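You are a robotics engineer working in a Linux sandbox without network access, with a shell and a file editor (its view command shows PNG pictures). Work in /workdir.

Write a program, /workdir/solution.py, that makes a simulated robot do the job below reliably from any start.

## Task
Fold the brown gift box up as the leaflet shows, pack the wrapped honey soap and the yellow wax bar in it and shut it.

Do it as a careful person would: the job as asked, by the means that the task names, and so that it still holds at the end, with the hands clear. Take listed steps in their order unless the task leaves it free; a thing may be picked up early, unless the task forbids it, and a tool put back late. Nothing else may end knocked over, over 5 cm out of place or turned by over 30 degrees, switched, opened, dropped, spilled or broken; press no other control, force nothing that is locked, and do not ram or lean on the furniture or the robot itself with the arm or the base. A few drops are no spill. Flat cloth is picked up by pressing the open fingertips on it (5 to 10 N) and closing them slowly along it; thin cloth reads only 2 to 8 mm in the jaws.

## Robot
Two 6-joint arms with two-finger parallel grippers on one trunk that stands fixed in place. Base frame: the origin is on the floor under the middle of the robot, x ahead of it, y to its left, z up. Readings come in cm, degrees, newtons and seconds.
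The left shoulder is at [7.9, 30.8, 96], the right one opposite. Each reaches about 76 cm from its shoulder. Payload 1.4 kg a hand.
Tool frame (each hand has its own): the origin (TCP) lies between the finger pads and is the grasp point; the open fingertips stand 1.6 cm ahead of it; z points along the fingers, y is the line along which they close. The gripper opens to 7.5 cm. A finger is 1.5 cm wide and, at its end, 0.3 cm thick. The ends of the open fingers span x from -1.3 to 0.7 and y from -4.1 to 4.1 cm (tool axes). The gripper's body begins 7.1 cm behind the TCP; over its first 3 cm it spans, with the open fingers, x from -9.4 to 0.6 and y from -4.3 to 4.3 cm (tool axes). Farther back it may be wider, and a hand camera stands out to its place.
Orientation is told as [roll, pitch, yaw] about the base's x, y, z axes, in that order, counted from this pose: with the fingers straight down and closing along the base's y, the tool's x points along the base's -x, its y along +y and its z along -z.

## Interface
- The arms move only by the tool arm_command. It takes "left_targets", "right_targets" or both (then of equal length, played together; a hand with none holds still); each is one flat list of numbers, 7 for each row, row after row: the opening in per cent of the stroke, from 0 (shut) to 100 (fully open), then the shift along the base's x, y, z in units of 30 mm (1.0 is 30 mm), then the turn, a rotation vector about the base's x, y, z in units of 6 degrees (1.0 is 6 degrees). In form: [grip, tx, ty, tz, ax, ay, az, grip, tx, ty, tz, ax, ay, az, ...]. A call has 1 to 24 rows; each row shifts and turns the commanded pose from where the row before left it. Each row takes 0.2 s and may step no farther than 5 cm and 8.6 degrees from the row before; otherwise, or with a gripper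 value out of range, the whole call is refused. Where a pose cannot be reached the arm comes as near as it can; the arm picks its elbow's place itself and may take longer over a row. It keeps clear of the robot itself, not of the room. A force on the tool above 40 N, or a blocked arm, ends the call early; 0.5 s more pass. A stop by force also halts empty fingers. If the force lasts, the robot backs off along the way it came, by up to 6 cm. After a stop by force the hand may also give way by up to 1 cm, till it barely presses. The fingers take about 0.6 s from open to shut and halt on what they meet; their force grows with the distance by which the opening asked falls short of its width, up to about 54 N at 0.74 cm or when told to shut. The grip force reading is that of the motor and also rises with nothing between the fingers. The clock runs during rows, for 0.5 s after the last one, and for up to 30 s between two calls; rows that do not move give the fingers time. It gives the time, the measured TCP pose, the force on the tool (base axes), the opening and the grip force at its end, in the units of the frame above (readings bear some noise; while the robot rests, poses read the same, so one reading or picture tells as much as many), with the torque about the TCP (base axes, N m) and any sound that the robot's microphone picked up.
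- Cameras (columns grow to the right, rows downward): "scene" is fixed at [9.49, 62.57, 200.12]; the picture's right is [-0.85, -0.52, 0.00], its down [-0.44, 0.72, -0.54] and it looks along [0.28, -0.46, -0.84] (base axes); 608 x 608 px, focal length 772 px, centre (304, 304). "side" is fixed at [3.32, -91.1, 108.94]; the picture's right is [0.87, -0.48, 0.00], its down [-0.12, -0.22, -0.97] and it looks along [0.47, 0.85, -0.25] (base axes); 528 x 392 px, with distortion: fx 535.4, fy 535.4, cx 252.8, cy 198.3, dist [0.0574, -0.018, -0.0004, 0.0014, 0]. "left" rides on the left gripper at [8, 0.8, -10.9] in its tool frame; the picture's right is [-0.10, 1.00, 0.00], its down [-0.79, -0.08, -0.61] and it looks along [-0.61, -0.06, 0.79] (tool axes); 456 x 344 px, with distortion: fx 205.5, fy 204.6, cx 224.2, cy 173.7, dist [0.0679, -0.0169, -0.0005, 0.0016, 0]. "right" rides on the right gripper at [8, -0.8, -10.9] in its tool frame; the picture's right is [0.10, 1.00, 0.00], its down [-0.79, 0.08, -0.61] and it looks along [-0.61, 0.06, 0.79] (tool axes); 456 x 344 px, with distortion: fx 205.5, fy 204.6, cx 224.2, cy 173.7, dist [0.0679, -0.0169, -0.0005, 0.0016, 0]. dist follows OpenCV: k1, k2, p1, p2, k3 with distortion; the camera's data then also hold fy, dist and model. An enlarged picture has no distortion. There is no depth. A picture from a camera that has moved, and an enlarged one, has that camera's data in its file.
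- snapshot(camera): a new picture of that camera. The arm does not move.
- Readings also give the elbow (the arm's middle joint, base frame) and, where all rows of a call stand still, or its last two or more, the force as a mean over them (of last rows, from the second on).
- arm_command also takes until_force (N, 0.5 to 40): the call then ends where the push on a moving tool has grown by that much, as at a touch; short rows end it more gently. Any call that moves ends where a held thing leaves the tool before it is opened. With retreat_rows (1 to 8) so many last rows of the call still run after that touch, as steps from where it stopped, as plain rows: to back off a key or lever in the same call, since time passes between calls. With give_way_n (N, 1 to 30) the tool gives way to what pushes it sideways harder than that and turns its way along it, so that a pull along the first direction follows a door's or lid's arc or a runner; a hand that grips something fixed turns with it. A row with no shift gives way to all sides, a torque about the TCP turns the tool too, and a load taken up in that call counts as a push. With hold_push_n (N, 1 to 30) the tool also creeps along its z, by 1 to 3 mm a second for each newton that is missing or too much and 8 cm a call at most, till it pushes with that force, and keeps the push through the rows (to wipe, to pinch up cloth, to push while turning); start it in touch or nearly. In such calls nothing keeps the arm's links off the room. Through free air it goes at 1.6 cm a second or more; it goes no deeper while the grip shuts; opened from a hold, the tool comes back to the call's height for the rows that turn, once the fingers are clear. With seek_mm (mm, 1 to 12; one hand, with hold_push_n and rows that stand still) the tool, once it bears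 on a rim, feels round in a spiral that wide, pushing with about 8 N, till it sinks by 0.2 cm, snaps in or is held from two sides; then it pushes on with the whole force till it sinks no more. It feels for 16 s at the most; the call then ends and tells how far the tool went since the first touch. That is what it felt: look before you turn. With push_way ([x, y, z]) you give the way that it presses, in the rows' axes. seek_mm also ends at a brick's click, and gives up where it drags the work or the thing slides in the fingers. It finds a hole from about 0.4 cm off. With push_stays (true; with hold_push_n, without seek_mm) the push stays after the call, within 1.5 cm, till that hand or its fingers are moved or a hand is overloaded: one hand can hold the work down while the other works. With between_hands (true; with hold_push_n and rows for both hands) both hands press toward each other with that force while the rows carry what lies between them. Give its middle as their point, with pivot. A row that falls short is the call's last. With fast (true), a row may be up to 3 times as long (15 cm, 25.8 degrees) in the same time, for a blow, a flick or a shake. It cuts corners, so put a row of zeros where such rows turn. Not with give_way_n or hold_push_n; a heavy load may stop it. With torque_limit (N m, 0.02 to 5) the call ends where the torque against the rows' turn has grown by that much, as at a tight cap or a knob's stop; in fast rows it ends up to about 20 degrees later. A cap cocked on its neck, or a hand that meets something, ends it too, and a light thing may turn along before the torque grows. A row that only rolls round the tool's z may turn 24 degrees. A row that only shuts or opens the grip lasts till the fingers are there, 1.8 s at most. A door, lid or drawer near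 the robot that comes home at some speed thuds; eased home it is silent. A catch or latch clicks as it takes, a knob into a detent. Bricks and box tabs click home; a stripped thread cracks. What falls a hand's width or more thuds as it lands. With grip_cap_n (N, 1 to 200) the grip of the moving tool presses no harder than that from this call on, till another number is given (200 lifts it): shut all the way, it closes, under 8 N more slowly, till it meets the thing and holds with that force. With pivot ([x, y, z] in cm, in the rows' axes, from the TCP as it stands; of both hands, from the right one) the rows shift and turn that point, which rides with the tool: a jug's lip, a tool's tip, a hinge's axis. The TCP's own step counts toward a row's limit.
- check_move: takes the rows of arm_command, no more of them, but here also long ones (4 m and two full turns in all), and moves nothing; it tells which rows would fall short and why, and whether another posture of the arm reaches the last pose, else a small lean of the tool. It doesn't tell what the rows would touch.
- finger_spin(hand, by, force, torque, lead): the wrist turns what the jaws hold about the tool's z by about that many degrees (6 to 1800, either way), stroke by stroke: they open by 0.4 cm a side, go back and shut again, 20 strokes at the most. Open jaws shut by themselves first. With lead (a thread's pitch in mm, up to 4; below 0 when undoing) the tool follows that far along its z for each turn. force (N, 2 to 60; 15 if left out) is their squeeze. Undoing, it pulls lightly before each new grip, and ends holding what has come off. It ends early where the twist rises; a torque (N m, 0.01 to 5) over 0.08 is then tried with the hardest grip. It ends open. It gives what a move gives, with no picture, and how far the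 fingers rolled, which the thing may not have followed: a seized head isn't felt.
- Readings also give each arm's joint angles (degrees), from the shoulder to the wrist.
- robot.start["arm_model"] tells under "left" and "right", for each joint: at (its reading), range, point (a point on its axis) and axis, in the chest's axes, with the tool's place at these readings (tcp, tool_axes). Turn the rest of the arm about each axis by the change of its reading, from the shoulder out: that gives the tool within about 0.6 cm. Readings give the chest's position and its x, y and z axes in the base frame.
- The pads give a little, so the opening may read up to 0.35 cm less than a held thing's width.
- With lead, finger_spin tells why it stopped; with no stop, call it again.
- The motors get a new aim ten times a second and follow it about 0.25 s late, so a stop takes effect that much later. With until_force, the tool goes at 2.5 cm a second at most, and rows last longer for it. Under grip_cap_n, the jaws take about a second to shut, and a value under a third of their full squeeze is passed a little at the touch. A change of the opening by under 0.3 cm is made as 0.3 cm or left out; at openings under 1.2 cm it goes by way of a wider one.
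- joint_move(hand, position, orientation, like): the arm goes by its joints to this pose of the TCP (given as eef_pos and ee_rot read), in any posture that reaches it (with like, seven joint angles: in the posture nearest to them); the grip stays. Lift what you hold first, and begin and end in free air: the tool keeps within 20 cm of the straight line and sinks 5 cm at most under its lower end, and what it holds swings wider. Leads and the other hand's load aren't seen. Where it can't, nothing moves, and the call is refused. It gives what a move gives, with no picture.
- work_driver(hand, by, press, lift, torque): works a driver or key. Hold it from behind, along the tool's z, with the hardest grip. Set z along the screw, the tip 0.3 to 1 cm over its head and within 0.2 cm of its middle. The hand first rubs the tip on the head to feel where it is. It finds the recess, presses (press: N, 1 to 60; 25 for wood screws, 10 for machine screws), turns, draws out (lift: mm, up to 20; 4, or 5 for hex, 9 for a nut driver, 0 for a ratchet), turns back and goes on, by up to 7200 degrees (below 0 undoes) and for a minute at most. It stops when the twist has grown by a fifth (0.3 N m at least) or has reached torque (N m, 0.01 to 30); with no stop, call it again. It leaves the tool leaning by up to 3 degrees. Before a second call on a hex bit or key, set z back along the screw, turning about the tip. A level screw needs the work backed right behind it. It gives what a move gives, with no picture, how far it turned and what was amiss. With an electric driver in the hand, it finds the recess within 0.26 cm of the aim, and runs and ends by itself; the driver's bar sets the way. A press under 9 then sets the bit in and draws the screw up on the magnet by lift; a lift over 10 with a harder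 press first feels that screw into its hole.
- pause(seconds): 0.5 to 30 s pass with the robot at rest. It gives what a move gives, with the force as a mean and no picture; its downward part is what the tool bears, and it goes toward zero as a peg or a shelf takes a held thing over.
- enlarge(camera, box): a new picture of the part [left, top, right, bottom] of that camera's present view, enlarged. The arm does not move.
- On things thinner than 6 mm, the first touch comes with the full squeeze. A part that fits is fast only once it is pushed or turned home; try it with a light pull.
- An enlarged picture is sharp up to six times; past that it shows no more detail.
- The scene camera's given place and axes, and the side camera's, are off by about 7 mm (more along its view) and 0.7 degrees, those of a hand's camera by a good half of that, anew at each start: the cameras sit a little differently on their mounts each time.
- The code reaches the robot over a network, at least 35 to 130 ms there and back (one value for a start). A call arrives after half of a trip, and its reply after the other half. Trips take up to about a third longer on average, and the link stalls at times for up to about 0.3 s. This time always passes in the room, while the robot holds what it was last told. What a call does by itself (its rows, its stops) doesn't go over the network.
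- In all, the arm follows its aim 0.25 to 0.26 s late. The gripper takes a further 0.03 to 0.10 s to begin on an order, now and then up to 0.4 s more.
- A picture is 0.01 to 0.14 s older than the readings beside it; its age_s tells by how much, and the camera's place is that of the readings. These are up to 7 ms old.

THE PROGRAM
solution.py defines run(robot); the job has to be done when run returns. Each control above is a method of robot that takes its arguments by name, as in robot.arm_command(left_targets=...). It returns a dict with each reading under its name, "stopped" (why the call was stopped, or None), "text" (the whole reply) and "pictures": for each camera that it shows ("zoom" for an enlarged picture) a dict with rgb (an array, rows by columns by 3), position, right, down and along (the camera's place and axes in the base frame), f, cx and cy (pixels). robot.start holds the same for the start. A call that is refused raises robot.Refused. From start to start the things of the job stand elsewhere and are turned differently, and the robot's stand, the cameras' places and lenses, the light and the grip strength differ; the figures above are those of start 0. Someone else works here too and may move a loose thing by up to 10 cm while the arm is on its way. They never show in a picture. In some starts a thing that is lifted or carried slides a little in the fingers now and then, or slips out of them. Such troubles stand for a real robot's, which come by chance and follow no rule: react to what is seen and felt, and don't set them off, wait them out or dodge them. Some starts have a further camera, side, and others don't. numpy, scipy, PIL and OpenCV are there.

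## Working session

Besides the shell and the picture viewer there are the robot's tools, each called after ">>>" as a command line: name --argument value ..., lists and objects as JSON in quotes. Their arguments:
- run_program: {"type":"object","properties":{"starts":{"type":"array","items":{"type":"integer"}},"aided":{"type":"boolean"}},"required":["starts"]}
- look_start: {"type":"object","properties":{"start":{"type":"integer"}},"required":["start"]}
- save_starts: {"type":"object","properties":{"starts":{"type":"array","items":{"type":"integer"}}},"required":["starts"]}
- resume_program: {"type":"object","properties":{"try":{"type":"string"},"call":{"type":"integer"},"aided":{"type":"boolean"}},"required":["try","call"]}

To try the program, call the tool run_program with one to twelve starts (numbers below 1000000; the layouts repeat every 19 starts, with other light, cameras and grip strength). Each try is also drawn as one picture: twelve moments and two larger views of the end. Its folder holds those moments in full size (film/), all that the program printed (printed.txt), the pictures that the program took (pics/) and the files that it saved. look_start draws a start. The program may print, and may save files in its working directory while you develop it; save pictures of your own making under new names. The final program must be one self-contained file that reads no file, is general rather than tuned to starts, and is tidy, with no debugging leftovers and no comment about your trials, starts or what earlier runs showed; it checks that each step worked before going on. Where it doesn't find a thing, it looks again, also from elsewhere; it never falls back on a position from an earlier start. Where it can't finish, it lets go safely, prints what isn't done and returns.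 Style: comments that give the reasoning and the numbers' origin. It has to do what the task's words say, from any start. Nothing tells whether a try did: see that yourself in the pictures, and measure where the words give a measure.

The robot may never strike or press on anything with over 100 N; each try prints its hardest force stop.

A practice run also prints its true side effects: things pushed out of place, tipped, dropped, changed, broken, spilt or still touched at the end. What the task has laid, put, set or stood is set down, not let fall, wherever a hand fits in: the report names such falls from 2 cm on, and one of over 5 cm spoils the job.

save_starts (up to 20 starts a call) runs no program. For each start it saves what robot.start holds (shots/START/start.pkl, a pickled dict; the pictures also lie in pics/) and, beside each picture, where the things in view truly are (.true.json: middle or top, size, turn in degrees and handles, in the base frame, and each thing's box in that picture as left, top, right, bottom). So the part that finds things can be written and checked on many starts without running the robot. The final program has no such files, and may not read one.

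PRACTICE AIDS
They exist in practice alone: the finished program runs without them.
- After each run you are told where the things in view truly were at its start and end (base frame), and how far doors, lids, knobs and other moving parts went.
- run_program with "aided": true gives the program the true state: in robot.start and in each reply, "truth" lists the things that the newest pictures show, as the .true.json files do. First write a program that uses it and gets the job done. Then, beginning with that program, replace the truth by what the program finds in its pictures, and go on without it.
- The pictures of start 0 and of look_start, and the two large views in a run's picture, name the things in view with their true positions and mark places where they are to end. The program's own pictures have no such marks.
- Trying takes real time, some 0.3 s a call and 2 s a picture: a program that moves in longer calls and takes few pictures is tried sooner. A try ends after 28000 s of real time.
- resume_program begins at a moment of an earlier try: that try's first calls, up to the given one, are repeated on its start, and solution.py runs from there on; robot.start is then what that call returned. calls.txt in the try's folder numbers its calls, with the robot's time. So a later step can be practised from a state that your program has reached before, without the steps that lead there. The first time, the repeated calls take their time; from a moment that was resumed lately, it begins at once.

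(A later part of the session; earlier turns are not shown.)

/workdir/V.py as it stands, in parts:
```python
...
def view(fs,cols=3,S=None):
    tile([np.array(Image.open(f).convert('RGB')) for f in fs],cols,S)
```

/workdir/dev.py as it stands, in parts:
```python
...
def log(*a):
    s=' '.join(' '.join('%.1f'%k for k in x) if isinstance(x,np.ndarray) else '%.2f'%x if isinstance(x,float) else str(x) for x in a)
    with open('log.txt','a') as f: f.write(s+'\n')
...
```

```bash
cd /workdir; cat fin/65_sides* fin/75_lid*
```

```text
# ======================================================================================
# Ears and side walls. The lid now points away from the robot, and each hand works on the
# flaps of its own side while the other holds the box.
# ======================================================================================

def side_crease(job, arm):
    return Crease(job.eyes.box, (-arm.side * SIDE, 0), (-arm.side, 0))


def loose_walls(job):
    """The first finished side holds both walls upright."""
    return {} if job.locked else {"front": (55, 110), "back": (45, 110)}


def fold_ear(job, arm, wall):
    """Push an ear in from outside, low down where the wall is stiff, and on into the box."""
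    hands, crease = job.hands, side_crease(job, arm)
    way, lean = (1, 62) if wall == "back" else (-1, 58)

    def at(e, depth, w=1.9):
        return crease.pose(e, w, lean, way * (WALL + 0.13 - depth), swing=swing)

    # At the front, the hand's camera comes near the robot; less swing keeps it off.
    outside = -2 - 4 * cos(job.eyes.angle(wall))
    for swing in (30,) if wall == "back" else (10, 5, 0, -5):
        approach = [at(10, 2, 6), at(7.5, 0), at(6.5, outside), at(3, outside)]
        if hands.can_follow(arm, approach, lean=10):
            break
    log("ear swing", swing)  #DEV
    hands.travel(arm, To(approach[0], 0, ZERO, TIP), *approach[1:], step=2)
    # The path ends with the ear at about 135 degrees; the push turns with the ear.
    hands.push_along(arm, [
        To(at(e, depth), force=-force * (way * cos(angle) * crease.t + sin(angle) * crease.e))
        for e, depth, angle, force in ((3, 0, 0, 1.5), (3, 1.5, 20, 2), (2, 2.9, 45, 2), (0, 3.1, 80, 2.3),
                                       (-2, 3.1, 100, 2.3), (-3.3, 3.1, 110, 2.3))])
    hands.wait(20)
    arm.bias = np.zeros(6)
    hands.move(arm, To(at(0, 3.1), force=ZERO), at(4, 3.1), at(8, 3, 4), step=1)
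    hands.move(arm, at(10, 3, 9))
    ear = f"{arm.name} {wall} ear"
    job.eyes.expect_angles({ear: 85})
    job.eyes.look(folds={**loose_walls(job), ear: (0, 110)})


def fold_ears(job, arm):
    hands, holder = job.hands, job.hands.other(arm)
    put_back(job)
    crease = side_crease(job, holder)

    def at(w, e=-6.5):
        return crease.pose(e + 0.4 * w, w, 22, -2.6, back=8)

    hands.travel(holder, To(at(12, 1), 0, ZERO, TIP))
    hold_down(hands, holder, at, 16)
    for wall in ("front", "back"):
        if job.eyes.angle(f"{arm.name} {wall} ear") < 68:
            fold_ear(job, arm, wall)
    let_go(hands, holder)
    hands.move(holder, at(9, -7.5), at(12, 1))
    park(hands, arm, holder)
    job.eyes.look(folds=loose_walls(job))


def front_grasp(arm, wall):
    """In the box's frame: the hand on its own half of the front wall, holding it at an angle."""
    out = -arm.side * X
    return tool_at(4.4 * out + (0, -WALL - 3.6 * cos(wall), 3.7),
                   rot(X, 90 - wall) @ axes(-sin(25) * out - cos(25) * Z, out))


def out_of_place(job, leeway=1):
    miss = difference(job.place, job.eyes.box)
    return norm(miss[:3]) > 1.2 * leeway or abs(miss[5]) > 3 * leeway


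def take_front_wall(job, arm):
    """Pinch the front wall, and put the box back if it has shifted. Returns the hand's pose."""
    hands, eyes = job.hands, job.eyes
    grasp = front_grasp(arm, 90 if job.locked else 87)
    seen = eyes.box @ shifted(grasp, -1.8 * cos(eyes.angle("front")) * Y)
    if out_of_place(job, 3):        # a wing, 16 cm high, may then stand in the straight way
        hands.travel(arm, To(shifted(seen, 18 * Z), 4, ZERO, TIP))
    hands.travel(arm, To(shifted(seen, 7 * Z), 4, ZERO, TIP), step=2.5)
    hands.move(arm, seen, step=1.5)
    hands.settle(arm)
    hands.move(arm, To(eyes.box @ grasp, 2))
    pinch(hands, arm, 200)
    if out_of_place(job):
        slide_box(job, arm, grasp)
        hands.travel(arm, eyes.box @ grasp)
        eyes.look(moved=1.5, folds=loose_walls(job))
    return arm.aim.pose


def leave_front_wall(hands, arm):
    hands.move(arm, To(force=ZERO))
    hands.grip(arm, 4)
    hands.travel(arm, arm.aim.pose @ pose(position=-9 * Z), step=1.5)
    park(hands, arm)


def put_back(job, leeway=1.7):
    """Put a shifted box back. On a turned box, only the hand that then leans toward the robot
    keeps its wrist off the lid."""
    if out_of_place(job, leeway):
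        miss = difference(job.eyes.box, job.place)
        arm = job.hands.left if miss[5] + 0.8 * miss[1] > 0 else job.hands.right
        take_front_wall(job, arm)
        leave_front_wall(job.hands, arm)
        job.eyes.look(moved=1.5, folds=loose_walls(job))


def tipped(box, deg):
    """The motion that tips the box about its back edge, raising the front."""
    return about(apply(box, (0, WALL + 0.1, 0)), -box[:3, 0], deg)


def raise_side(job, arm, grasp):
    """The holder tips the box, so that a finger gets under the side flap and can lift it."""
    hands, eyes, holder = job.hands, job.eyes, job.hands.other(arm)
    crease, outer = side_crease(job, arm), arm.name + " outer"

    def at(e, w):
        return crease.pose(e, w, 50, -3.2)

    hands.move(holder, tipped(eyes.box, 12) @ grasp, step=0.5, turn=3)
    hands.travel(arm, To(at(16, 5), 0, ZERO, TIP), step=2.5)
    hands.move(arm, at(15.5, 0.8), step=1.5)
    hands.move(arm, at(12, 0.8), step=0.8)
    hands.move(holder, grasp, To(force=-12 * Z), step=0.5, turn=3)
    eyes.expect_angles({outer: 4})
    eyes.glance(moved=1, folds={**loose_walls(job), outer: (0, 20)})
    crease = side_crease(job, arm)
    hands.push_along(arm, [To(at(*polar((0, 0.1), angle, 11.2)), force=1.3 * crease.inward(angle))
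                           for angle in (15, 35, 55, 75, 90)])
    arm.bias = np.zeros(6)
    hands.move(arm, *[To(at(*polar((0, 0.1), angle, 11.2)), force=ZERO) for angle in (70, 50, 35)],
               at(15, 6), at(15, 13), step=1.5)
    eyes.expect_angles({outer: 38})
    eyes.look(folds={**loose_walls(job), outer: (0, 80)})
    if eyes.angle(outer) < 20:
        raise Trouble("the finger did not get under the side flap")


def behind_wing(job, arm, e, angle):
    """The fingertip behind the flat wing, for a back wall at this angle."""
    t, w = polar((WALL + 0.8, 0), angle, 12.5)
    return side_crease(job, arm).pose(e, w, 62, t, swing=10)


def push_back_wall(job, arm, angle):
    """Friction in the crease keeps the back wall anywhere from 63 to 85 degrees. Unless it is
    near the top of that, its ears stand too high for the side walls to be rolled over them."""
    at, low = partial(behind_wing, job, arm), min(job.eyes.angle("back") - 12, 66)
    job.hands.travel(arm, To(at(14, 75), 0, ZERO, TIP), at(9, low), at(2.8, low), step=2)
    job.hands.move(arm, at(2.8, 70), at(2.8, 80), at(2.8, angle), step=0.7)


def leave_back_wall(job, arm):
    job.hands.move(arm, behind_wing(job, arm, 2.8, 75), behind_wing(job, arm, 8, 75), step=1)
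    job.hands.move(arm, side_crease(job, arm).pose(16, 12, 50, -3))
    job.eyes.expect_angles({"back": 84})


def over_side(crease, e, w, lean=50, gap=0):
    """The inner finger's pad at a place; with a negative gap, the outer finger's.
    Leaning back as the hand comes upright keeps the wrist off the lid."""
    return crease.pose(e, w, lean, -3, -gap, back=18 * max(0, 1 - lean / 50))


def roll_side(job, arm):
    """Stand the side flap up and roll its inner wall over the ears, with the open hand astride
    the wall; then squeeze the two walls together."""
    hands, eyes, crease = job.hands, job.eyes, side_crease(job, arm)
    at = partial(over_side, crease)

    def rolled(angle, radius, lean, gap=None, clear=0):
        """The inner finger on the inner wall at this angle to the table; where no gap is given,
        the outer finger stays just clear of the outer wall."""
        e, w = polar(polar((0, HEIGHT + CARD / 2), min(angle - 20, 160), 0.68), angle, radius)
        e, w = e + CARD / 2 * sin(angle) + 0.3 * (angle < 180), w - CARD / 2 * cos(angle)
        gap, push = gap or clear - e, 3.5 * crease.inward(angle)
        return To(at(e, w, lean, gap), gap, push if angle <= 200 else push * Z, crease.pad(-gap))

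    def stood_up(angle, radius, lean, gap, force=0):
        """The outer finger on the outer wall, the inner finger over what is bent already."""
        return To(at(*polar((0.2, 0), angle, radius), lean, -gap), gap, force * crease.inward(angle),
                  crease.pad(gap))

    under = min(eyes.angle(arm.name + " outer") - 6, 60)
    if eyes.angle(arm.name + " top") + eyes.angle(arm.name + " inner") < 45:
        hands.travel(arm, To(at(16, 12), 0, ZERO, TIP), at(15, 5, 58), at(*polar((0, 0), under, 10.5), 58), step=2)
        hands.push_along(arm, [To(at(*polar((0, 0.1), angle, 11)), force=1.1 * crease.inward(angle))
                               for angle in (max(55, under + 8), 75, 90, 98)])
        hands.push_along(arm, [rolled(120, 4.5, 40, 2), rolled(140, 4.5, 28, 4), rolled(160, 4.3, 14, 6),
                               rolled(180, 4.2, 4, 6.2)])
        hands.push_along(arm, [rolled(195, 4.1, 0, clear=1)])
    else:       # it has been rolled before, and has sprung back
        hands.travel(arm, stood_up(40, 18, 55, OPEN), stood_up(25, 11, 58, OPEN), stood_up(under - 4, 5.3, 58, OPEN),
                     step=1.5)
        hands.push_along(arm, [stood_up(angle, 5.3, lean, gap, 3) for angle, lean, gap in (
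            (62, 50, 7), (75, 42, 6.5), (86, 30, 6), (88, 14, 5.2))], each=1, gain=0.5)
    hands.push_along(arm, [rolled(angle, radius, 0, clear=clear) for angle, radius, clear in (
        (210, 4, 0.6), (225, 3.9, 0.3), (240, 3.9, 0.14), (252, 4, 0.14))], each=1)
    peek(job, "die")  #DEV
    # The finished wall is 0.96 thick. The tabs rub on the floor and get there in jerks.
    hands.move(arm, To(at(-0.82, 2.6, 0, 0.96), 1.6, ZERO, crease.pad(-0.96)))
    for ease in (0.6, 0.6, 0.9, 1.2, 1.2, 0.6):
        gap = hands.grip(arm, 0)
        log("die gap", gap, hands.reading[arm.name + "_grip_force"], hands.lag(arm))  #DEV
        if gap < 1.02:
            break
        hands.grip(arm, gap + ease)
    if not 0.6 < gap < 1.2:
        raise Trouble("the inner wall is not between the fingers")


def seat_tabs(job, arm, clicks):
    """With the doubled wall in the jaws, stroke it down till both tabs have clicked. The grip
    is light, so that the fingers slide on the outer wall and draw the inner one along."""
    hands = job.hands
    hands.grip(arm, 1.6)
    hands.move(arm, over_side(side_crease(job, arm), -0.82, 3.4, 0, 0.96), step=1)
    hands.grip(arm, 0)
    hands.grip(arm, 0, 8)       # eased off from a hard grip; closing lightly often overshoots
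    for _ in range(3):
        hands.move(arm, To(force=-21 * Z), To())
        log("seat", hands.gap(arm), hands.reading[arm.name + "_grip_force"], hands.lag(arm))  #DEV
        if hands.clicks < clicks: peek(job, "seat")  #DEV
        sunk = max(0, hands.lag(arm)[2])
        hands.move(arm, To(shifted(arm.aim.pose, -sunk * Z), force=ZERO))
        if hands.clicks >= clicks:
            break


def leave_side(job, arm):
    """High enough to clear the inner wall, should that spring back."""
    job.hands.grip(arm, 3)
    job.hands.travel(arm, over_side(side_crease(job, arm), -1.8, 12, 0, 3), step=1)
    park(job.hands, arm)


def side_folds(job, arm):
    """The top is too narrow to be measured; the inner wall's angle takes up its error."""
    return {**loose_walls(job), arm.name + " outer": (0, 95), arm.name + " top": (0, 0),
            arm.name + " inner": (0, 180)}


def fold_side(job, arm):
    hands, eyes, holder = job.hands, job.eyes, job.hands.other(arm)
    outer, top, inner = (f"{arm.name} {name}" for name in ("outer", "top", "inner"))
    clicks = 2 * len(job.locked) + 2        # one for each tab
    put_back(job, 3)
    if eyes.angle(outer) < 83:
        grasp = take_front_wall(job, holder)
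        if eyes.angle(outer) < 20:
            raise_side(job, arm, grasp)
        else:
            hands.move(holder, To(force=-12 * Z))
        if eyes.angle("back") < 81:
            push_back_wall(job, arm, 93)
            leave_back_wall(job, arm)
            eyes.look(folds=loose_walls(job))
        roll_side(job, arm)
    else:       # the tabs have caught in their slots, but are not home
        take_front_wall(job, holder)
        crease = side_crease(job, arm)
        hands.travel(arm, To(over_side(crease, -1.8, 10, 0, 3), 3, ZERO, crease.pad(-0.96)))
        hands.move(arm, over_side(crease, -1.8, 3.4, 0, 3), step=1.5)
        hands.settle(arm)
    seat_tabs(job, arm, clicks)
    if hands.clicks < clicks and not job.locked:
        # The back ear holds the wall's top up, and gives way only if its own wall is righted.
        leave_front_wall(hands, holder)
        push_back_wall(job, holder, 97)
        seat_tabs(job, arm, clicks)
        leave_back_wall(job, holder)
        leave_side(job, arm)
        park(hands, holder)
    else:
        leave_side(job, arm)
        leave_front_wall(hands, holder)
    eyes.expect_angles({outer: 90, top: 80, inner: 100})
    eyes.look(moved=1.5, folds=side_folds(job, arm) if hands.clicks < clicks else loose_walls(job))
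    if hands.clicks >= clicks:
        job.locked.append(arm)
        eyes.lock({outer: 90, top: 84, inner: 96, f"{arm.name} front ear": 90, f"{arm.name} back ear": 90})
        eyes.look(folds={"front": (85, 91), "back": (80, 91)})


# ======================================================================================
# The lid. Its wings must stand a little past square to find their way into the box.
# ======================================================================================

LID_LENGTH = TUCK - LID
LID_FOLDS = {"lid": (-10, 92), "tuck": (0, 116)}


def lid_frame(job, angle=None):
    """On the lid's crease: x along u, y up the lid, z out of its inner face."""
    shape = job.eyes.shape.copy()
    if angle is not None:
        shape[3 + INDEX["lid"]] = angle
    return panel_frames(shape)[INDEX["lid"]] @ pose(position=(0, LID, CARD / 2))


def tuck_frame(job, lid, tuck):
    """The same on the tuck's crease, for these angles of lid and tuck."""
    return lid_frame(job, lid) @ pose(rot(X, tuck), LID_LENGTH * Y)


def from_side(out, lean, up=Z):
    """The hand leans outward from up, with its fins pointing inward."""
    return axes(-sin(lean) * out - cos(lean) * up, out)


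def fold_wing(job, arm):
    """Sweep a wing round with one finger till it lies nearly flat on the lid."""
    hands, eyes, holder = job.hands, job.eyes, job.hands.other(arm)
    put_back(job, 3)
    wing, grasp = arm.name + " wing", take_front_wall(job, holder)
    # The push on the wing is high up and would lift the front, so the holder leans on that.
    hands.move(holder, To(force=-14 * Z), about(apply(grasp, TIP), eyes.box[:3, 0], -4) @ grasp)
    eyes.glance()
    crease, lid = side_crease(job, arm), lid_frame(job)

    def at(angle, force=0):
        frame = lid @ pose(rot(Y, arm.side * angle), (-arm.side * WING, 4.7, 0))
        swing = np.interp(angle, (0, 60, 130), (0, 10, 30))
        rotation = from_side(cos(swing) * crease.e - sin(swing) * crease.t, 72)
        return To(tool_at(apply(frame, (-arm.side * 3.9, 0, -0.4)), rotation), 0, force * frame[:3, 2], TIP)

    first = eyes.angle(wing) - 25
    start = at(first).pose
    hands.travel(arm, To(shifted(start, 8 * crease.e + 4 * Z), 0, ZERO, TIP), shifted(start, 4 * crease.e),
                 start, step=2)
    hands.settle(arm)
    hands.push_along(arm, [at(angle, 3.5 if angle < 50 else 3) for angle in (*range(5, 146, 20), 168)
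                           if angle > first], each=1, step=0.8, gain=0.5)
    hands.wait(20)
    arm.bias = np.zeros(6)
    hands.move(arm, at(150, 2.5), at(130, 1.6), at(110, 0.8), at(90), at(65), step=0.8)
    hands.move(arm, shifted(arm.aim.pose, 6 * crease.e + 3 * Z))
    park(hands, arm)
    hands.move(holder, grasp)
    leave_front_wall(hands, holder)
    eyes.expect_angles({wing: 100})
    eyes.look(folds={wing: (0, 130)})


def fold_tuck(job, arm):
    """Pinch the tuck and turn it about its crease. It is folded only so far that it will still
    spring against the front wall, which is what keeps the lid shut."""
    hands, eyes, holder = job.hands, job.eyes, job.hands.other(arm)
    put_back(job, 3)
    take_front_wall(job, holder)
    hands.move(holder, To(force=-14 * Z))
    eyes.glance()
    out, lid, tuck = side_crease(job, arm).e, eyes.angle("lid"), eyes.angle("tuck")

    def at(lid, tuck):
        frame = tuck_frame(job, lid, tuck)
        return tool_at(apply(frame, (-arm.side * 4.8, 4.3, 0)), from_side(out, 42, frame[:3, 1]))

    def drawn_back(by, aside=0):
        return shifted(grasp, aside * out - by * grasp[:3, 2])

    grasp = at(lid, tuck)
    hands.travel(arm, To(drawn_back(7, 3), 4, ZERO, TIP), drawn_back(4), grasp, step=2)
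    hands.settle(arm)
    pinch(hands, arm, 30)
    # The lid is held back a little, so that its own crease doesn't bend instead.
    hands.move(arm, *[at(*angles) for angles in np.linspace((lid, tuck), (-6, 88), 10)], step=1, turn=5)
    hands.wait(10)
    hands.move(arm, at(-4, 79), at(-2, 66), at(0, 55), step=1, turn=5)
    hands.grip(arm, 3)
    grasp = arm.aim.pose
    hands.travel(arm, drawn_back(5), drawn_back(5, 6), step=1.5)
    park(hands, arm)
    leave_front_wall(hands, holder)
    eyes.expect_angles({"tuck": 48})
    eyes.look(folds=LID_FOLDS)


def shut_lid(job, arm):
    """The open hand holds the lid's bend between its fingertips: the near one keeps the tuck
    turned in while the far one brings the lid down. The other hand backs the box."""
    hands, eyes, holder = job.hands, job.eyes, job.hands.other(arm)
    if eyes.angle("lid") > 66:
        return press_lid(job, arm)
    put_back(job)
    out, crease = side_crease(job, arm).e, side_crease(job, holder)
    far_side = np.sign(from_side(out, 22)[:3, 1] @ crease.t) * Y

    def behind(clear):
        return crease.pose(1 - SIDE, 5.2, 55, WALL + 0.95 + clear, swing=-5)

    def turned(lean):
        return rot(eyes.box[:3, 0], lean) @ from_side(out, 22)

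    def astride(lid, tuck, radius, lean, on_tuck=0, on_lid=0, wide=0, clear=0):
        """A fingertip's corner stands out by 0.25 cm toward a level face."""
        base, flap = lid_frame(job, lid), tuck_frame(job, lid, tuck)
        near = apply(flap, (0, radius, -CARD / 2 - 0.25 * abs(flap[2, 2]) - clear))
        depth = (near - base[:3, 3]) @ base[:3, 2] + CARD / 2 + 0.25 * abs(base[2, 2])
        gap = min(OPEN, depth / max(-turned(lean) @ far_side @ base[:3, 2], 0.01) + wide)
        pad = TIP - gap / 2 * far_side
        return To(tool_at(near, turned(lean), pad), gap, on_tuck * flap[:3, 2] + on_lid * base[:3, 2], pad)

    def pressing(lid, along, lean, gap, force):
        base, pad = lid_frame(job, lid), TIP + gap / 2 * far_side
        return To(tool_at(apply(base, (0, along, -0.39)), turned(lean), pad), gap, force * base[:3, 2], pad)

    way_in = [shifted(behind(2), 14 * crease.e + 8 * Z), shifted(behind(2), 8 * crease.e + 2 * Z), behind(2)]
    hands.travel(holder, To(way_in[0], 0, ZERO, TIP), *way_in[1:], step=2)
    hands.move(holder, behind(-0.2), step=0.6)
    hands.settle(holder)
    start = astride(eyes.angle("lid"), eyes.angle("tuck"), 4.8, 5, wide=9, clear=1)
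    hands.travel(arm, To(shifted(start.pose, 4 * Z + 10 * out), OPEN, ZERO, start.point),
                 shifted(start.pose, 3 * Z), start, step=2)
    hands.settle(arm)
    # Pushing the tuck bends the lid's crease by up to 10 degrees as well.
    lid = min(eyes.angle("lid"), 38)
    hands.push_along(arm, [astride(lid + 5, 60, 4.8, 5, 1.3, wide=9), astride(lid + 8, 72, 4.8, 5, 2.5, wide=9),
                           astride(lid + 9, 85, 4.7, 5, 3.5, wide=9), astride(lid + 9, 98, 4.5, 3, 4, wide=3),
                           astride(lid + 10, 110, 4.2, 0, 4.3, wide=0.5)], each=1, gain=0.5)
    hands.move(holder, To(force=-1.5 * crease.t))
    # The tuck's edge passes the front wall's top at a lid angle of 58 degrees. At 114 degrees
    # the tuck rests on the wings, and then it clears that wall by 0.8 cm.
    hands.push_along(arm, [astride(*row) for row in (
        (22, 114, 4.2, 2, 3.5, 1.5), (35, 115, 4.2, 8, 3.5, 2), (46, 116, 4.2, 14, 3.5, 2.5),
        (55, 116, 4.1, 18, 3.5, 3), (62, 114, 3.9, 20, 3.5, 3), (67, 113, 3.7, 20, 3, 3.5))
        if row[0] > lid + 5], each=1, gain=0.5)
    peek(job, "lid67")  #DEV
    # The near finger lets go, and rises clear of the front wall before it opens wide.
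    gap = arm.aim.gap
    along = apply(inverse(lid_frame(job, 67)) @ arm.aim.pose, TIP + gap / 2 * far_side)[1]
    arm.bias = np.zeros(6)
    hands.move(arm, pressing(67, along, 20, gap + 0.5, 4.5))
    hands.move(holder, To(force=ZERO))
    hands.move(arm, pressing(69, along, 2, gap + 0.8, 5), pressing(71, along, 2, OPEN, 5), step=0.6, turn=4)
    peek(job, "opened")  #DEV
    hands.push_along(arm, [pressing(angle, along + 0.5, 2, OPEN, force)
                           for angle, force in ((78, 5), (85, 5), (91, 8))], each=1, gain=0.5)
    hands.wait(25)
    let_go(hands, arm)
    hands.move(arm, shifted(arm.aim.pose, 7 * Z), step=0.6)
    park(hands, arm)
    hands.travel(holder, *way_in[::-1], step=2)
    park(hands, holder)
    eyes.expect_angles({"lid": 90, "tuck": 90})
    eyes.look(moved=2, folds=LID_FOLDS)


def press_lid(job, arm):
    """Press a lid home whose tuck is inside, with one fingertip near its front edge."""
    hands, eyes = job.hands, job.eyes

    def at(lid, clear=0):
        return tool_at(apply(lid_frame(job, lid), (0, 8.5, -0.3)) + clear * Z, leaning(arm, 10))

    hands.travel(arm, To(at(70, 6), 0, ZERO, TIP), at(eyes.angle("lid"), 1))
    hands.move(arm, at(90), To(force=-9 * Z), step=0.4)
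    hands.wait(30)
    let_go(hands, arm)
    hands.move(arm, at(90, 7), step=0.8)
    park(hands, arm)
    eyes.expect_angles({"lid": 90, "tuck": 90})
    eyes.look(moved=1, folds=LID_FOLDS)
```

```bash
cd /workdir; cat dev.py; cat mk.sh final.sh st.sh ed.py; ls runs | tail -60 | tr '\n' ' '
```

```text
import pickle, time, traceback, types, sys
def log(*a):
    s=' '.join(' '.join('%.1f'%k for k in x) if isinstance(x,np.ndarray) else '%.2f'%x if isinstance(x,float) else str(x) for x in a)
    with open('log.txt','a') as f: f.write(s+'\n')
DEV=types.SimpleNamespace(n=0,k=0,eyes=None,truth=np.zeros(20),bars={},t0=time.process_time())
TN={'front wall':'front','back wall':'back','lid':'lid','tuck flap':'tuck'}
for s_ in ('left ','right '): TN.update({s_+a:s_+b for a,b in (('front ear','front ear'),('back ear','back ear'),('outer wall','outer'),('wall top','top'),('inner wall','inner'),('lid wing','wing'))})
SHORT={n:(n if ' ' not in n else n[0].upper()+''.join(w[:2] for w in n.split()[1:])) for n in PANELS}
def truth_shape(tr,shape):
    seen=set()
    for t in tr or []:
        if t['name']=='brown gift box': shape[:3]=*t['centre'][:2],t['yaw']; shape[3]=t['tilt']; seen.add('box')
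        elif t['name'][15:] in TN and 'now' in t: shape[3+INDEX[TN[t['name'][15:]]]]=t['now']; seen.add(TN[t['name'][15:]])
        elif t['name'][0] in 'wy': DEV.bars[t['name']]=np.array([*t['centre'],t['yaw'],t['tilt']])
    return seen
def dev_call(h,control,r):
    DEV.n+=1
    if control in('arm_command','pause'):
        extra=[l for l in r['text'].split('\n') if not l.startswith(('t:','left_','right_','chest','left joints','right joints','stops so far','truth'))]
        if extra: log('  >>',DEV.n,' | '.join(extra)[:200])
def dev_lag(h,a):
    B=DEV.eyes.box; l=B[:3,:3].T@h.lag(a)
    if norm(l)>.7: log('  lag',DEV.n,a.name[0],apply(inverse(B),apply(a.aim.pose,a.aim.point)),'|',l)
def draw(p,shape,label=''):
    im=p.rgb.copy(); im[p.clear==0]=im[p.clear==0]//4*3+np.array([0,0,40],np.uint8); o=p.outline(panel_frames(shape)); m=np.abs(p.crossings(o,.35))<.35
    for q,f,k in zip(p.pixels(o.point),o.free,m): cv2.circle(im,(int(round(q[0])),int(round(q[1]))),1,(0,255,0) if k and f else (0,255,255) if k else (255,0,0) if f else (255,0,255),-1)
    cv2.putText(im,label,(3,16),0,.55,(255,255,0),2); return im
def keep(name,im): cv2.imwrite('%s.jpg'%name,im[...,::-1],[cv2.IMWRITE_JPEG_QUALITY,85])
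def row_of(ims): return np.hstack([cv2.resize(i,(int(i.shape[1]*347/i.shape[0]),347),interpolation=cv2.INTER_AREA) for i in ims])
def dev_fit(eyes,pictures,mean,cov,found,folds):
    DEV.eyes=eyes; DEV.k+=1; seen=set()
    for p in pictures: seen|=truth_shape(p.truth,DEV.truth)
    t=DEV.truth; s='fit%d c%d %s q%.2f/%d box %.1f %.1f %.0f'%(DEV.k,DEV.n,''.join(p.camera[0] for p in pictures),found.mean() if len(found) else 0,len(found),mean[0],mean[1],wrap(mean[2]))
    if 'box' in seen: s+=' (err %.1f %.1f %.0f%s)'%(mean[0]-t[0],mean[1]-t[1],wrap(mean[2]-t[2]),' tilt %d'%t[3] if t[3] else '')
    for n,i in INDEX.items():
        if n in folds or abs(mean[3+i]-eyes.mean[3+i])>5 or (n in seen and abs(mean[3+i]-t[3+i])>5): s+=' %s=%.0f'%(SHORT[n],mean[3+i])+('[%.0f]'%t[3+i] if n in seen else '')
    if len(pictures)==1 and not folds and 'box' in seen and len(found) and found.mean()>.8 and norm(mean[:2]-eyes.mean[:2])<.5 and np.max(eyes.sway)==0: return
    log(s); keep('fit%03d'%DEV.k,row_of([draw(p,mean[:20],'%d %s'%(DEV.k,p.camera)) for p in pictures]))
def peek(job,name):
    ps=[job.eyes.shoot(c) for c in ('left','right','scene')]; seen=set()
    for p in ps: seen|=truth_shape(p.truth,DEV.truth)
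    keep('peek%04d_%s'%(DEV.n,name),row_of([p.rgb for p in ps])); t=DEV.truth
    log('PEEK',name,DEV.n,t[:4],' '.join('%s=%.0f'%(SHORT[n],t[3+i]) for n,i in INDEX.items() if n in seen and abs(t[3+i])>2))
NOPIC=None
class _P(pickle.Pickler):
    def persistent_id(s,o):
        if isinstance(o,Picture): return 'class NOPIC'
        if type(o).__name__=='Robot' or getattr(o,'is_robot',0) is True: return 'robot'
        if isinstance(o,(type,types.FunctionType)) and globals().get(o.__name__) is o: return 'class '+o.__name__
def mark(job,name):
    with open('state_%s.pkl'%name,'wb') as f: _P(f).dump((job,DEV.n,DEV.k,DEV.truth))
    r=job.hands.reading; np.savetxt('state_%s.key'%name,[r['t'],*r['left_joint angles'],*r['right_joint angles']])
    log('MARK',name,'call',DEV.n,'t',job.hands.reading['t'],'cpu %.0f'%(time.process_time()-DEV.t0))
def restore(robot,path):
    class U(pickle.Unpickler):
        def persistent_load(s,i): return robot if i=='robot' else globals()[i[6:]]
    job,DEV.n,DEV.k,DEV.truth=U(open('/workdir/runs/'+path,'rb')).load(); DEV.eyes=job.eyes; return job
def guarded(f):
    def run(robot):
        try: f(robot)
        except Exception: log(traceback.format_exc()[-900:])
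        log('END calls',DEV.n,'cpu %.0f'%(time.process_time()-DEV.t0))
    return run
def dev_bar(bar,pictures,M,q):
    for p in pictures: truth_shape(p.truth,DEV.truth)
    t=DEV.bars.get('wrapped honey soap' if bar.name=='soap' else 'yellow wax bar'); DEV.k+=1
    s='bar%d c%d %s %s q%.2f at %.1f %.1f %.1f %.0f'%(DEV.k,DEV.n,bar.name[:4],''.join(p.camera[0] for p in pictures),q,M[0,3],M[1,3],M[2,3]-TABLE,yaw_of(M))
    if t is not None: s+=' (err %.1f %.1f %.1f %.0f%s)'%(*(M[:3,3]-t[:3]),wrap(yaw_of(M)-t[3],180),' tilt %d'%t[4] if t[4] else '')
    log(s); ims=[]
    for p in pictures:
        Q=p.pixels(apply(M,np.r_[block(np.linspace(-1,1,9),(-1,1),(-1,1)),block((-1,1),np.linspace(-1,1,7),(-1,1))]*bar.size/2)); c=Q.mean(0); r=max(np.abs(Q-c).max()*1.6,10); k=100/r
        im=cv2.warpAffine(p.rgb,np.array([[k,0,100-k*c[0]],[0,k,100-k*c[1]]]),(200,200))
        for x in (Q-c)*k+100: cv2.circle(im,(int(x[0]),int(x[1])),1,(0,0,255),-1)
        ims.append(im)
    keep('bar%03d'%DEV.k,np.hstack(ims))
MARKS='A back front B earsR ears right tray packed wingR wings tuck shut'.split()
DEV.step=-1; DEV.skip=-1; DEV.stop=None
def resumed(job,robot,plain=Job.__init__):
    import glob
    if robot.start['t']<1: plain(job,robot); DEV.eyes=job.eyes; return
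    p=np.array(robot.start['left_joint angles']+robot.start['right_joint angles'])
    for f in sorted(glob.glob('/workdir/runs/*/state_*.key'))[::-1]:
        k=np.loadtxt(f)
        if abs(k[0]-robot.start['t'])<5 and np.abs(k[1:]-p).max()<.5:
            old=restore(robot,f[14:-4]+'.pkl'); DEV.skip=MARKS.index(f.split('_')[-1][:-4])
            vars(job).update({**vars(old),'laid_in':dict(getattr(old,'laid_in',{}) or {})})
            for a in old.hands.arms: vars(a).setdefault('trail',[]); vars(a).setdefault('stopped',False)
            return
Job.__init__=resumed
def skip_step():
    DEV.step+=1; return DEV.step<=DEV.skip
def end_step(job):
    if MARKS[DEV.step]=='shut': job.hands.wait(10); peek(job,'end')
    mark(job,MARKS[DEV.step]); return MARKS[DEV.step]==DEV.stop
def dev_mishap(job,e):
    log('MISHAP',DEV.n,str(e) if isinstance(e,Trouble) else traceback.format_exc()[-700:]); peek(job,'mishap')
def dev_find(bar,pictures,shape,within):
    for p in pictures: truth_shape(p.truth,DEV.truth)
    t=DEV.bars.get('wrapped honey soap' if bar.name=='soap' else 'yellow wax bar')
    ps=[dict(camera=p.camera,n=p.n,eye=p.eye,f=p.f,cx=p.centre[0],cy=p.centre[1],cloth=DEV.eyes.cloth[p.camera],clear=cv2.imencode('.png',p.clear)[1]) for p in pictures]
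    DEV.k+=1; pickle.dump(dict(name=bar.name,pose=bar.pose,within=within,shape=shape.copy(),t=t,pics=ps,table=vars(bar.table),n=DEV.n),open('find%03d.pkl'%DEV.k,'wb'))
def adopt(robot,path):
    job=restore(robot,path); job.hands.reading=robot.start; return job
def angles_now(job,name,names):
    ps=[job.eyes.shoot(c) for c in ('left','right','scene')]
    for p in ps: truth_shape(p.truth,DEV.truth)
    keep('peek%04d_%s'%(DEV.n,name),row_of([p.rgb for p in ps])); log('PEEK',name,DEV.n,DEV.truth[:4],[round(DEV.truth[3+INDEX[n]]) for n in names],'clicks',job.hands.clicks)
#!/bin/bash
# dev build: mk.sh [stop mark] [experiment file]
cd /workdir; cat fin/*.py dev.py $2 > solution.py; echo "DEV.stop='$1'; run=guarded(run)" >> solution.py; python3 -m py_compile solution.py
#!/bin/bash
cd /workdir; cat fin/*.py | grep -v '#DEV$' | python3 -c "import sys; open('solution.py','w').write(sys.stdin.read().rstrip()+'\n')"; python3 -m py_compile solution.py; grep -n 'DEV\|dev_\|log(\|peek(' solution.py; wc -l solution.py
#!/bin/bash
# st.sh [run]: per start: retries, mishaps, last mark
n=${1:-$(ls -d /workdir/runs/* | tail -1 | sed 's/.*runs\///; s/_.*//')}; for d in /workdir/runs/${n}_*; do echo "== $(basename $d) $(grep MARK $d/log.txt | tail -1)"; grep -E '^STEP .* [1-9]$|MISHAP|GAVE UP|>>|recount|Error|PEEK end' $d/log.txt | grep -v 'heard: *a* *click' | sed '/^PEEK/s/ [RL]\(frea\|baea\|ou\)=\(89\|90\|91\)//g; /^PEEK/s/ [RL]\(to=8[1-4]\|in=9[5-8]\)//g' | cut -c1-${W:-170}; done
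def sub(f,a,b):
    f=f if '/' in f or f=='dev.py' else __import__('glob').glob('/workdir/fin/%s*'%f)[0]
    s=open(f).read(); assert s.count(a)==1,(f,a,s.count(a)); open(f,'w').write(s.replace(a,b))
def between(f,a,b,new):
    """replace from the start of a up to (not including) b"""
    f=f if '/' in f or f=='dev.py' else __import__('glob').glob('/workdir/fin/%s*'%f)[0]
    s=open(f).read(); assert s.count(a)==1,(f,a,s.count(a)); i=s.index(a); j=s.index(b,i+1) if b else len(s); open(f,'w').write(s[:i]+new+s[j:])
085_start216 085_start218 086_start214 088_start300 088_start301 089_start302 089_start303 089_start304 089_start305 089_start306 089_start307 089_start308 089_start309 089_start310 089_start311 090_start304 091_start304 092_start100 092_start302 092_start311 092_start312 092_start313 092_start314 092_start315 092_start316 092_start317 092_start318 093_start315 094_start315 095_start302 095_start314 095_start318 095_start320 095_start321 095_start322 095_start323 095_start324 095_start325 095_start326 096_start314 096_start318 096_start320 096_start321 096_start322 096_start324 096_start326 096_start327 097_start320 098_start327 099_start320 100_start328 100_start329 100_start330 100_start331 100_start332 100_start333 100_start334 100_start335 100_start336 100_start337 
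```

```bash
cd /workdir; grep -h "q=" runs/100_start335/log.txt | tail -40; grep -h "q=" runs/100_*/log.txt runs/096_*/log.txt | sed 's/.*q=\([0-9.]*\).*/\1/' | sort -n | awk '{a[int($1*20)]++} END {for (i=0;i<=20;i++) print i/20, a[i]}'
```

```text
0 
0.05 
0.1 
0.15 
0.2 
0.25 
0.3 
0.35 
0.4 
0.45 
0.5 
0.55 
0.6 
0.65 
0.7 
0.75 
0.8 
0.85 
0.9 
0.95 
1 
```

```bash
cd /workdir; grep -h "^fit" runs/100_start335/log.txt | tail -14 | cut -c1-200; cat > qs.sh <<'E'
#!/bin/bash
# distribution of fit quality after MARK A, for run prefixes
for n in "$@"; do for d in /workdir/runs/${n}*; do sed -n '/MARK A/,$p' $d/log.txt | grep '^fit' | sed 's/.* q\([0-9.]*\)\/.*/\1/'; done; done | awk '{a[int($1*20)]++; s+=$1; n++} END {for (i=0;i<=20;i++) if (a[i]) printf "%.2f:%d ", i/20, a[i]; print "mean", s/n}'
E
chmod +x qs.sh; ./qs.sh 100 096 092 089; for d in runs/100_* runs/096_* runs/092_* runs/089_*; do sed -n '/MARK A/,$p' $d/log.txt | grep '^fit' | awk -v d=$d '{q=substr($4,2,4); if (q+0<0.72) print d, $0}' | cut -c1-150; done
```

```text
fit85 c267 lrs q0.87/567 box 30.7 -8.2 -21 (err 0.1 -0.0 -0) front=80[81] back=89[87]
fit86 c283 lrs q0.05/569 box 31.1 -8.5 -20 (err 1.3 10.4 8) front=52[77] back=46[87]
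fit87 c283 lrs q0.83/611 box 30.1 -18.9 -28 (err 0.3 -0.0 -0) front=76[77] back=89[87]
fit88 c302 lrs q0.80/575 box 30.0 -23.9 -32 (err 0.2 -0.1 -1) front=75[76] back=88[87]
fit89 c302 lrs q0.80/575 box 30.0 -23.9 -32 (err 0.2 -0.1 -1) front=75[76] back=88[87]
fit90 c302 lrs q0.80/575 box 30.0 -23.9 -32 (err 0.2 -0.1 -1) front=75[76] back=88[87]
fit91 c316 lrs q0.80/582 box 30.0 -23.9 -32 (err 0.2 -0.1 -1) front=75[76] back=88[87] Rin=-5[0]
fit92 c330 lrs q0.80/580 box 30.0 -23.9 -32 (err 0.2 -0.1 -1) front=75[76] back=88[87] Rin=-6[0] Rwi=5[0]
fit93 c330 lrs q0.80/580 box 30.0 -23.9 -32 (err 0.2 -0.1 -1) front=75[76] back=88[87] Rin=-6[0] Rwi=5[0]
fit94 c330 lrs q0.80/580 box 30.0 -23.9 -32 (err 0.2 -0.1 -1) front=75[76] back=88[87] Rin=-6[0] Rwi=5[0]
fit95 c344 lrs q0.80/579 box 30.0 -23.9 -32 (err 0.2 -0.1 -1) front=75[76] back=88[87] Rin=-7[0]
fit96 c358 lrs q0.80/582 box 30.0 -23.9 -32 (err 0.2 -0.1 -1) front=75[76] back=88[87] Rin=-8[0] Rwi=6[0]
fit97 c358 lrs q0.80/582 box 30.0 -23.9 -32 (err 0.2 -0.1 -1) front=75[76] back=88[87] Rin=-8[0] Rwi=6[0]
fit98 c358 lrs q0.80/582 box 30.0 -23.9 -32 (err 0.2 -0.1 -1) front=75[76] back=88[87] Rin=-8[0] Rwi=6[0]
0.00:1 0.05:1 0.10:2 0.40:3 0.50:6 0.55:3 0.60:10 0.65:5 0.70:15 0.75:31 0.80:56 0.85:230 0.90:478 0.95:511 mean 0.911753
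runs/100_start328 fit73 c268 lrs q0.70/329 box 34.4 -0.1 6 (err 0.7 0.2 0) front=84[82] back=67[70] Lbaea=0[-8]
runs/100_start328 fit74 c268 lrs q0.70/329 box 34.4 -0.1 6 (err 0.7 0.2 0) front=84[82] back=67[70] Lbaea=0[-8]
runs/100_start328 fit75 c268 lrs q0.70/329 box 34.4 -0.1 6 (err 0.7 0.2 0) front=84[82] back=67[70] Lbaea=0[-8]
runs/100_start328 fit88 c425 lrs q0.62/393 box 38.4 0.0 -89 (err 0.8 0.2 0 tilt 1) Lou=4[5]
runs/100_start328 fit89 c425 lrs q0.62/393 box 38.4 0.0 -89 (err 0.8 0.2 0 tilt 1) Lou=4[5]
runs/100_start328 fit90 c425 lrs q0.62/393 box 38.4 0.0 -89 (err 0.8 0.2 0 tilt 1) Lou=4[5]
runs/100_start328 fit91 c432 lrs q0.71/469 box 38.4 0.1 -89 (err 0.8 0.3 0) Lou=37
runs/100_start328 fit92 c432 lrs q0.71/470 box 38.4 0.1 -89 (err 0.8 0.3 0) Lou=37
runs/100_start328 fit93 c432 lrs q0.71/469 box 38.4 0.1 -89 (err 0.8 0.3 0) Lou=37
runs/100_start335 fit78 c240 lrs q0.51/472 box 33.5 -0.2 7 (err 0.2 0.1 0) front=82[82] back=70[71]
runs/100_start335 fit79 c240 lrs q0.51/471 box 33.5 -0.2 7 (err 0.2 0.1 0) front=82[82] back=70[71]
runs/100_start335 fit80 c240 lrs q0.51/471 box 33.5 -0.2 7 (err 0.2 0.1 0) front=82[82] back=70[71]
runs/100_start335 fit81 c253 lrs q0.63/565 box 33.6 -0.3 7 (err 0.3 -0.1 -0) front=78[82] back=71[72]
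runs/100_start335 fit82 c253 lrs q0.63/565 box 33.6 -0.3 7 (err 0.3 -0.1 -0) front=78[82] back=71[72]
runs/100_start335 fit83 c253 lrs q0.63/565 box 33.6 -0.3 7 (err 0.3 -0.1 -0) front=78[82] back=71[72]
runs/100_start335 fit84 c267 lrs q0.03/700 box 38.9 -0.7 -85 (err 8.3 7.5 -64) front=23[81] back=92[87]
runs/100_start335 fit86 c283 lrs q0.05/569 box 31.1 -8.5 -20 (err 1.3 10.4 8) front=52[77] back=46[87]
runs/096_start320 fit76 c256 lrs q0.67/366 box 33.6 0.9 2 (err -1.1 -0.4 -0) back=-1[0] lid=6 Lwi=-5
runs/096_start320 fit77 c256 lrs q0.67/366 box 33.6 0.9 2 (err -1.1 -0.4 -0) back=-1[0] lid=6 Lwi=-5
runs/096_start320 fit78 c256 lrs q0.67/366 box 33.6 0.9 2 (err -1.1 -0.4 -0) back=-1[0] lid=6 Lwi=-5
runs/092_start302 fit148 c573 lrs q0.14/394 box 37.7 4.2 -84 (err 1.5 0.7 -35) lid=5[-0]
runs/092_start302 fit185 c614 lrs q0.12/369 box 38.7 3.1 -50 (err 7.1 6.8 -5) lid=10[-0]
runs/092_start302 fit198 c641 lrs q0.56/265 box 37.6 4.1 -85 (err -0.2 2.1 1 tilt 8)
runs/092_start302 fit199 c641 lrs q0.56/265 box 37.6 4.1 -85 (err -0.2 2.1 1 tilt 8)
runs/092_start302 fit200 c641 lrs q0.56/265 box 37.6 4.1 -85 (err -0.2 2.1 1 tilt 8)
runs/089_start303 fit71 c203 lrs q0.42/243 box 32.5 0.0 178 (err 0.6 0.0 -0) back=70[70] tuck=16[24]
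runs/089_start303 fit72 c203 lrs q0.42/243 box 32.5 0.0 178 (err 0.6 0.0 -0) back=70[70] tuck=16[24]
runs/089_start303 fit73 c203 lrs q0.42/243 box 32.5 0.0 178 (err 0.6 0.0 -0) back=70[70] tuck=16[24]
runs/089_start303 fit74 c222 lrs q0.62/266 box 32.3 0.2 177 (err 0.4 0.1 -1) back=84[86] Rbaea=1[-10] Lbaea=-1[-10]
runs/089_start303 fit75 c222 lrs q0.62/266 box 32.3 0.2 177 (err 0.4 0.1 -1) back=84[86] Rbaea=1[-10] Lbaea=-1[-10]
runs/089_start303 fit76 c222 lrs q0.62/266 box 32.3 0.2 177 (err 0.4 0.1 -1) back=84[86] Rbaea=1[-10] Lbaea=-1[-10]
runs/089_start303 fit77 c229 lrs q0.53/343 box 32.4 0.2 177 (err 0.5 0.2 -1 tilt 10) floor=11 back=72[71] Rbaea=0[-10] Lbaea=-6[-10]
runs/089_start303 fit78 c229 lrs q0.53/343 box 32.5 0.2 177 (err 0.6 0.2 -1 tilt 10) floor=11 back=71[71] Rbaea=0[-10] Lbaea=-6[-10]
runs/089_start303 fit79 c229 lrs q0.53/343 box 32.5 0.2 177 (err 0.6 0.2 -1 tilt 10) floor=11 back=71[71] Rbaea=0[-10] Lbaea=-6[-10]
runs/089_start303 fit80 c254 lrs q0.70/430 box 32.4 0.1 178 (err 0.4 0.1 -0) front=83[83] back=67[69] Rbaea=0[-10] Lbaea=-9[-10]
runs/089_start303 fit81 c254 lrs q0.70/429 box 32.4 0.1 178 (err 0.4 0.1 -0) front=83[83] back=68[69] Rbaea=0[-10] Lbaea=-9[-10]
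runs/089_start303 fit82 c254 lrs q0.70/429 box 32.4 0.1 178 (err 0.4 0.1 -0) front=83[83] back=68[69] Rbaea=0[-10] Lbaea=-9[-10]
runs/089_start303 fit95 c411 lrs q0.64/398 box 38.4 0.6 -91 (err 0.5 0.4 0 tilt 1) Lou=4[4]
runs/089_start303 fit96 c411 lrs q0.67/397 box 38.4 0.6 -91 (err 0.5 0.4 0 tilt 1) Lou=4[4]
runs/089_start303 fit97 c411 lrs q0.67/397 box 38.4 0.5 -91 (err 0.5 0.3 0 tilt 1) Lou=4[4]
```

```bash
cd /workdir; python3 -c "
from V import *
view(['runs/089_start303/fit071.jpg','runs/089_start303/fit077.jpg','runs/100_start328/fit088.jpg','runs/100_start335/fit078.jpg'],1)"; cat V.py; ls runs/100_start335/pics | head; ls runs/100_start335/pics | wc -l
```

```text
import glob,pickle,json,time,os
from PIL import Image
for f in sorted(glob.glob('/workdir/fin/*.py'))+['/workdir/dev.py']: exec(compile(open(f).read(),f,'exec'))
np.set_printoptions(precision=2,suppress=True,linewidth=170)
def rundir(run='last'): return sorted(glob.glob('/workdir/runs/*'))[-1] if run=='last' else sorted(glob.glob('/workdir/runs/%s*'%run))[-1]
def tile(T,cols,S=None):
    if S: T=[cv2.resize(t,(S,int(t.shape[0]*S/t.shape[1])),interpolation=cv2.INTER_AREA) for t in T]
    h=max(t.shape[0] for t in T); w=max(t.shape[1] for t in T); W=np.zeros((h*((len(T)+cols-1)//cols),w*cols,3),np.uint8)
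    for i,t in enumerate(T): W[i//cols*h:i//cols*h+t.shape[0],i%cols*w:i%cols*w+t.shape[1]]=t
    Image.fromarray(W).save('/workdir/pics/sheet.png')
def shot(s): return pickle.load(open('/workdir/shots/%d/start.pkl'%s,'rb'))
def shot_truth(s):
    tr={}
    for f in glob.glob(f'/workdir/shots/{s}/pics/*.true.json'):
        for t in json.load(open(f))['things']: tr[t['name']]=t
    return tr
def load_pics(path):
    out=[]
    for d in pickle.load(open(path,'rb')):
        p=Picture(d['camera'],d,lambda e:d['eye'],None); p.clear=np.unpackbits(d['clear'])[:p.light.size].reshape(p.light.shape); p.balance(d['cloth']); out.append(p)
    return out
def view(fs,cols=3,S=None):
    tile([np.array(Image.open(f).convert('RGB')) for f in fs],cols,S)
000_left.json
000_left.png
000_right.json
000_right.png
000_scene.json
000_scene.png
000_side.json
000_side.png
004_zoom.json
004_zoom.png
274
```

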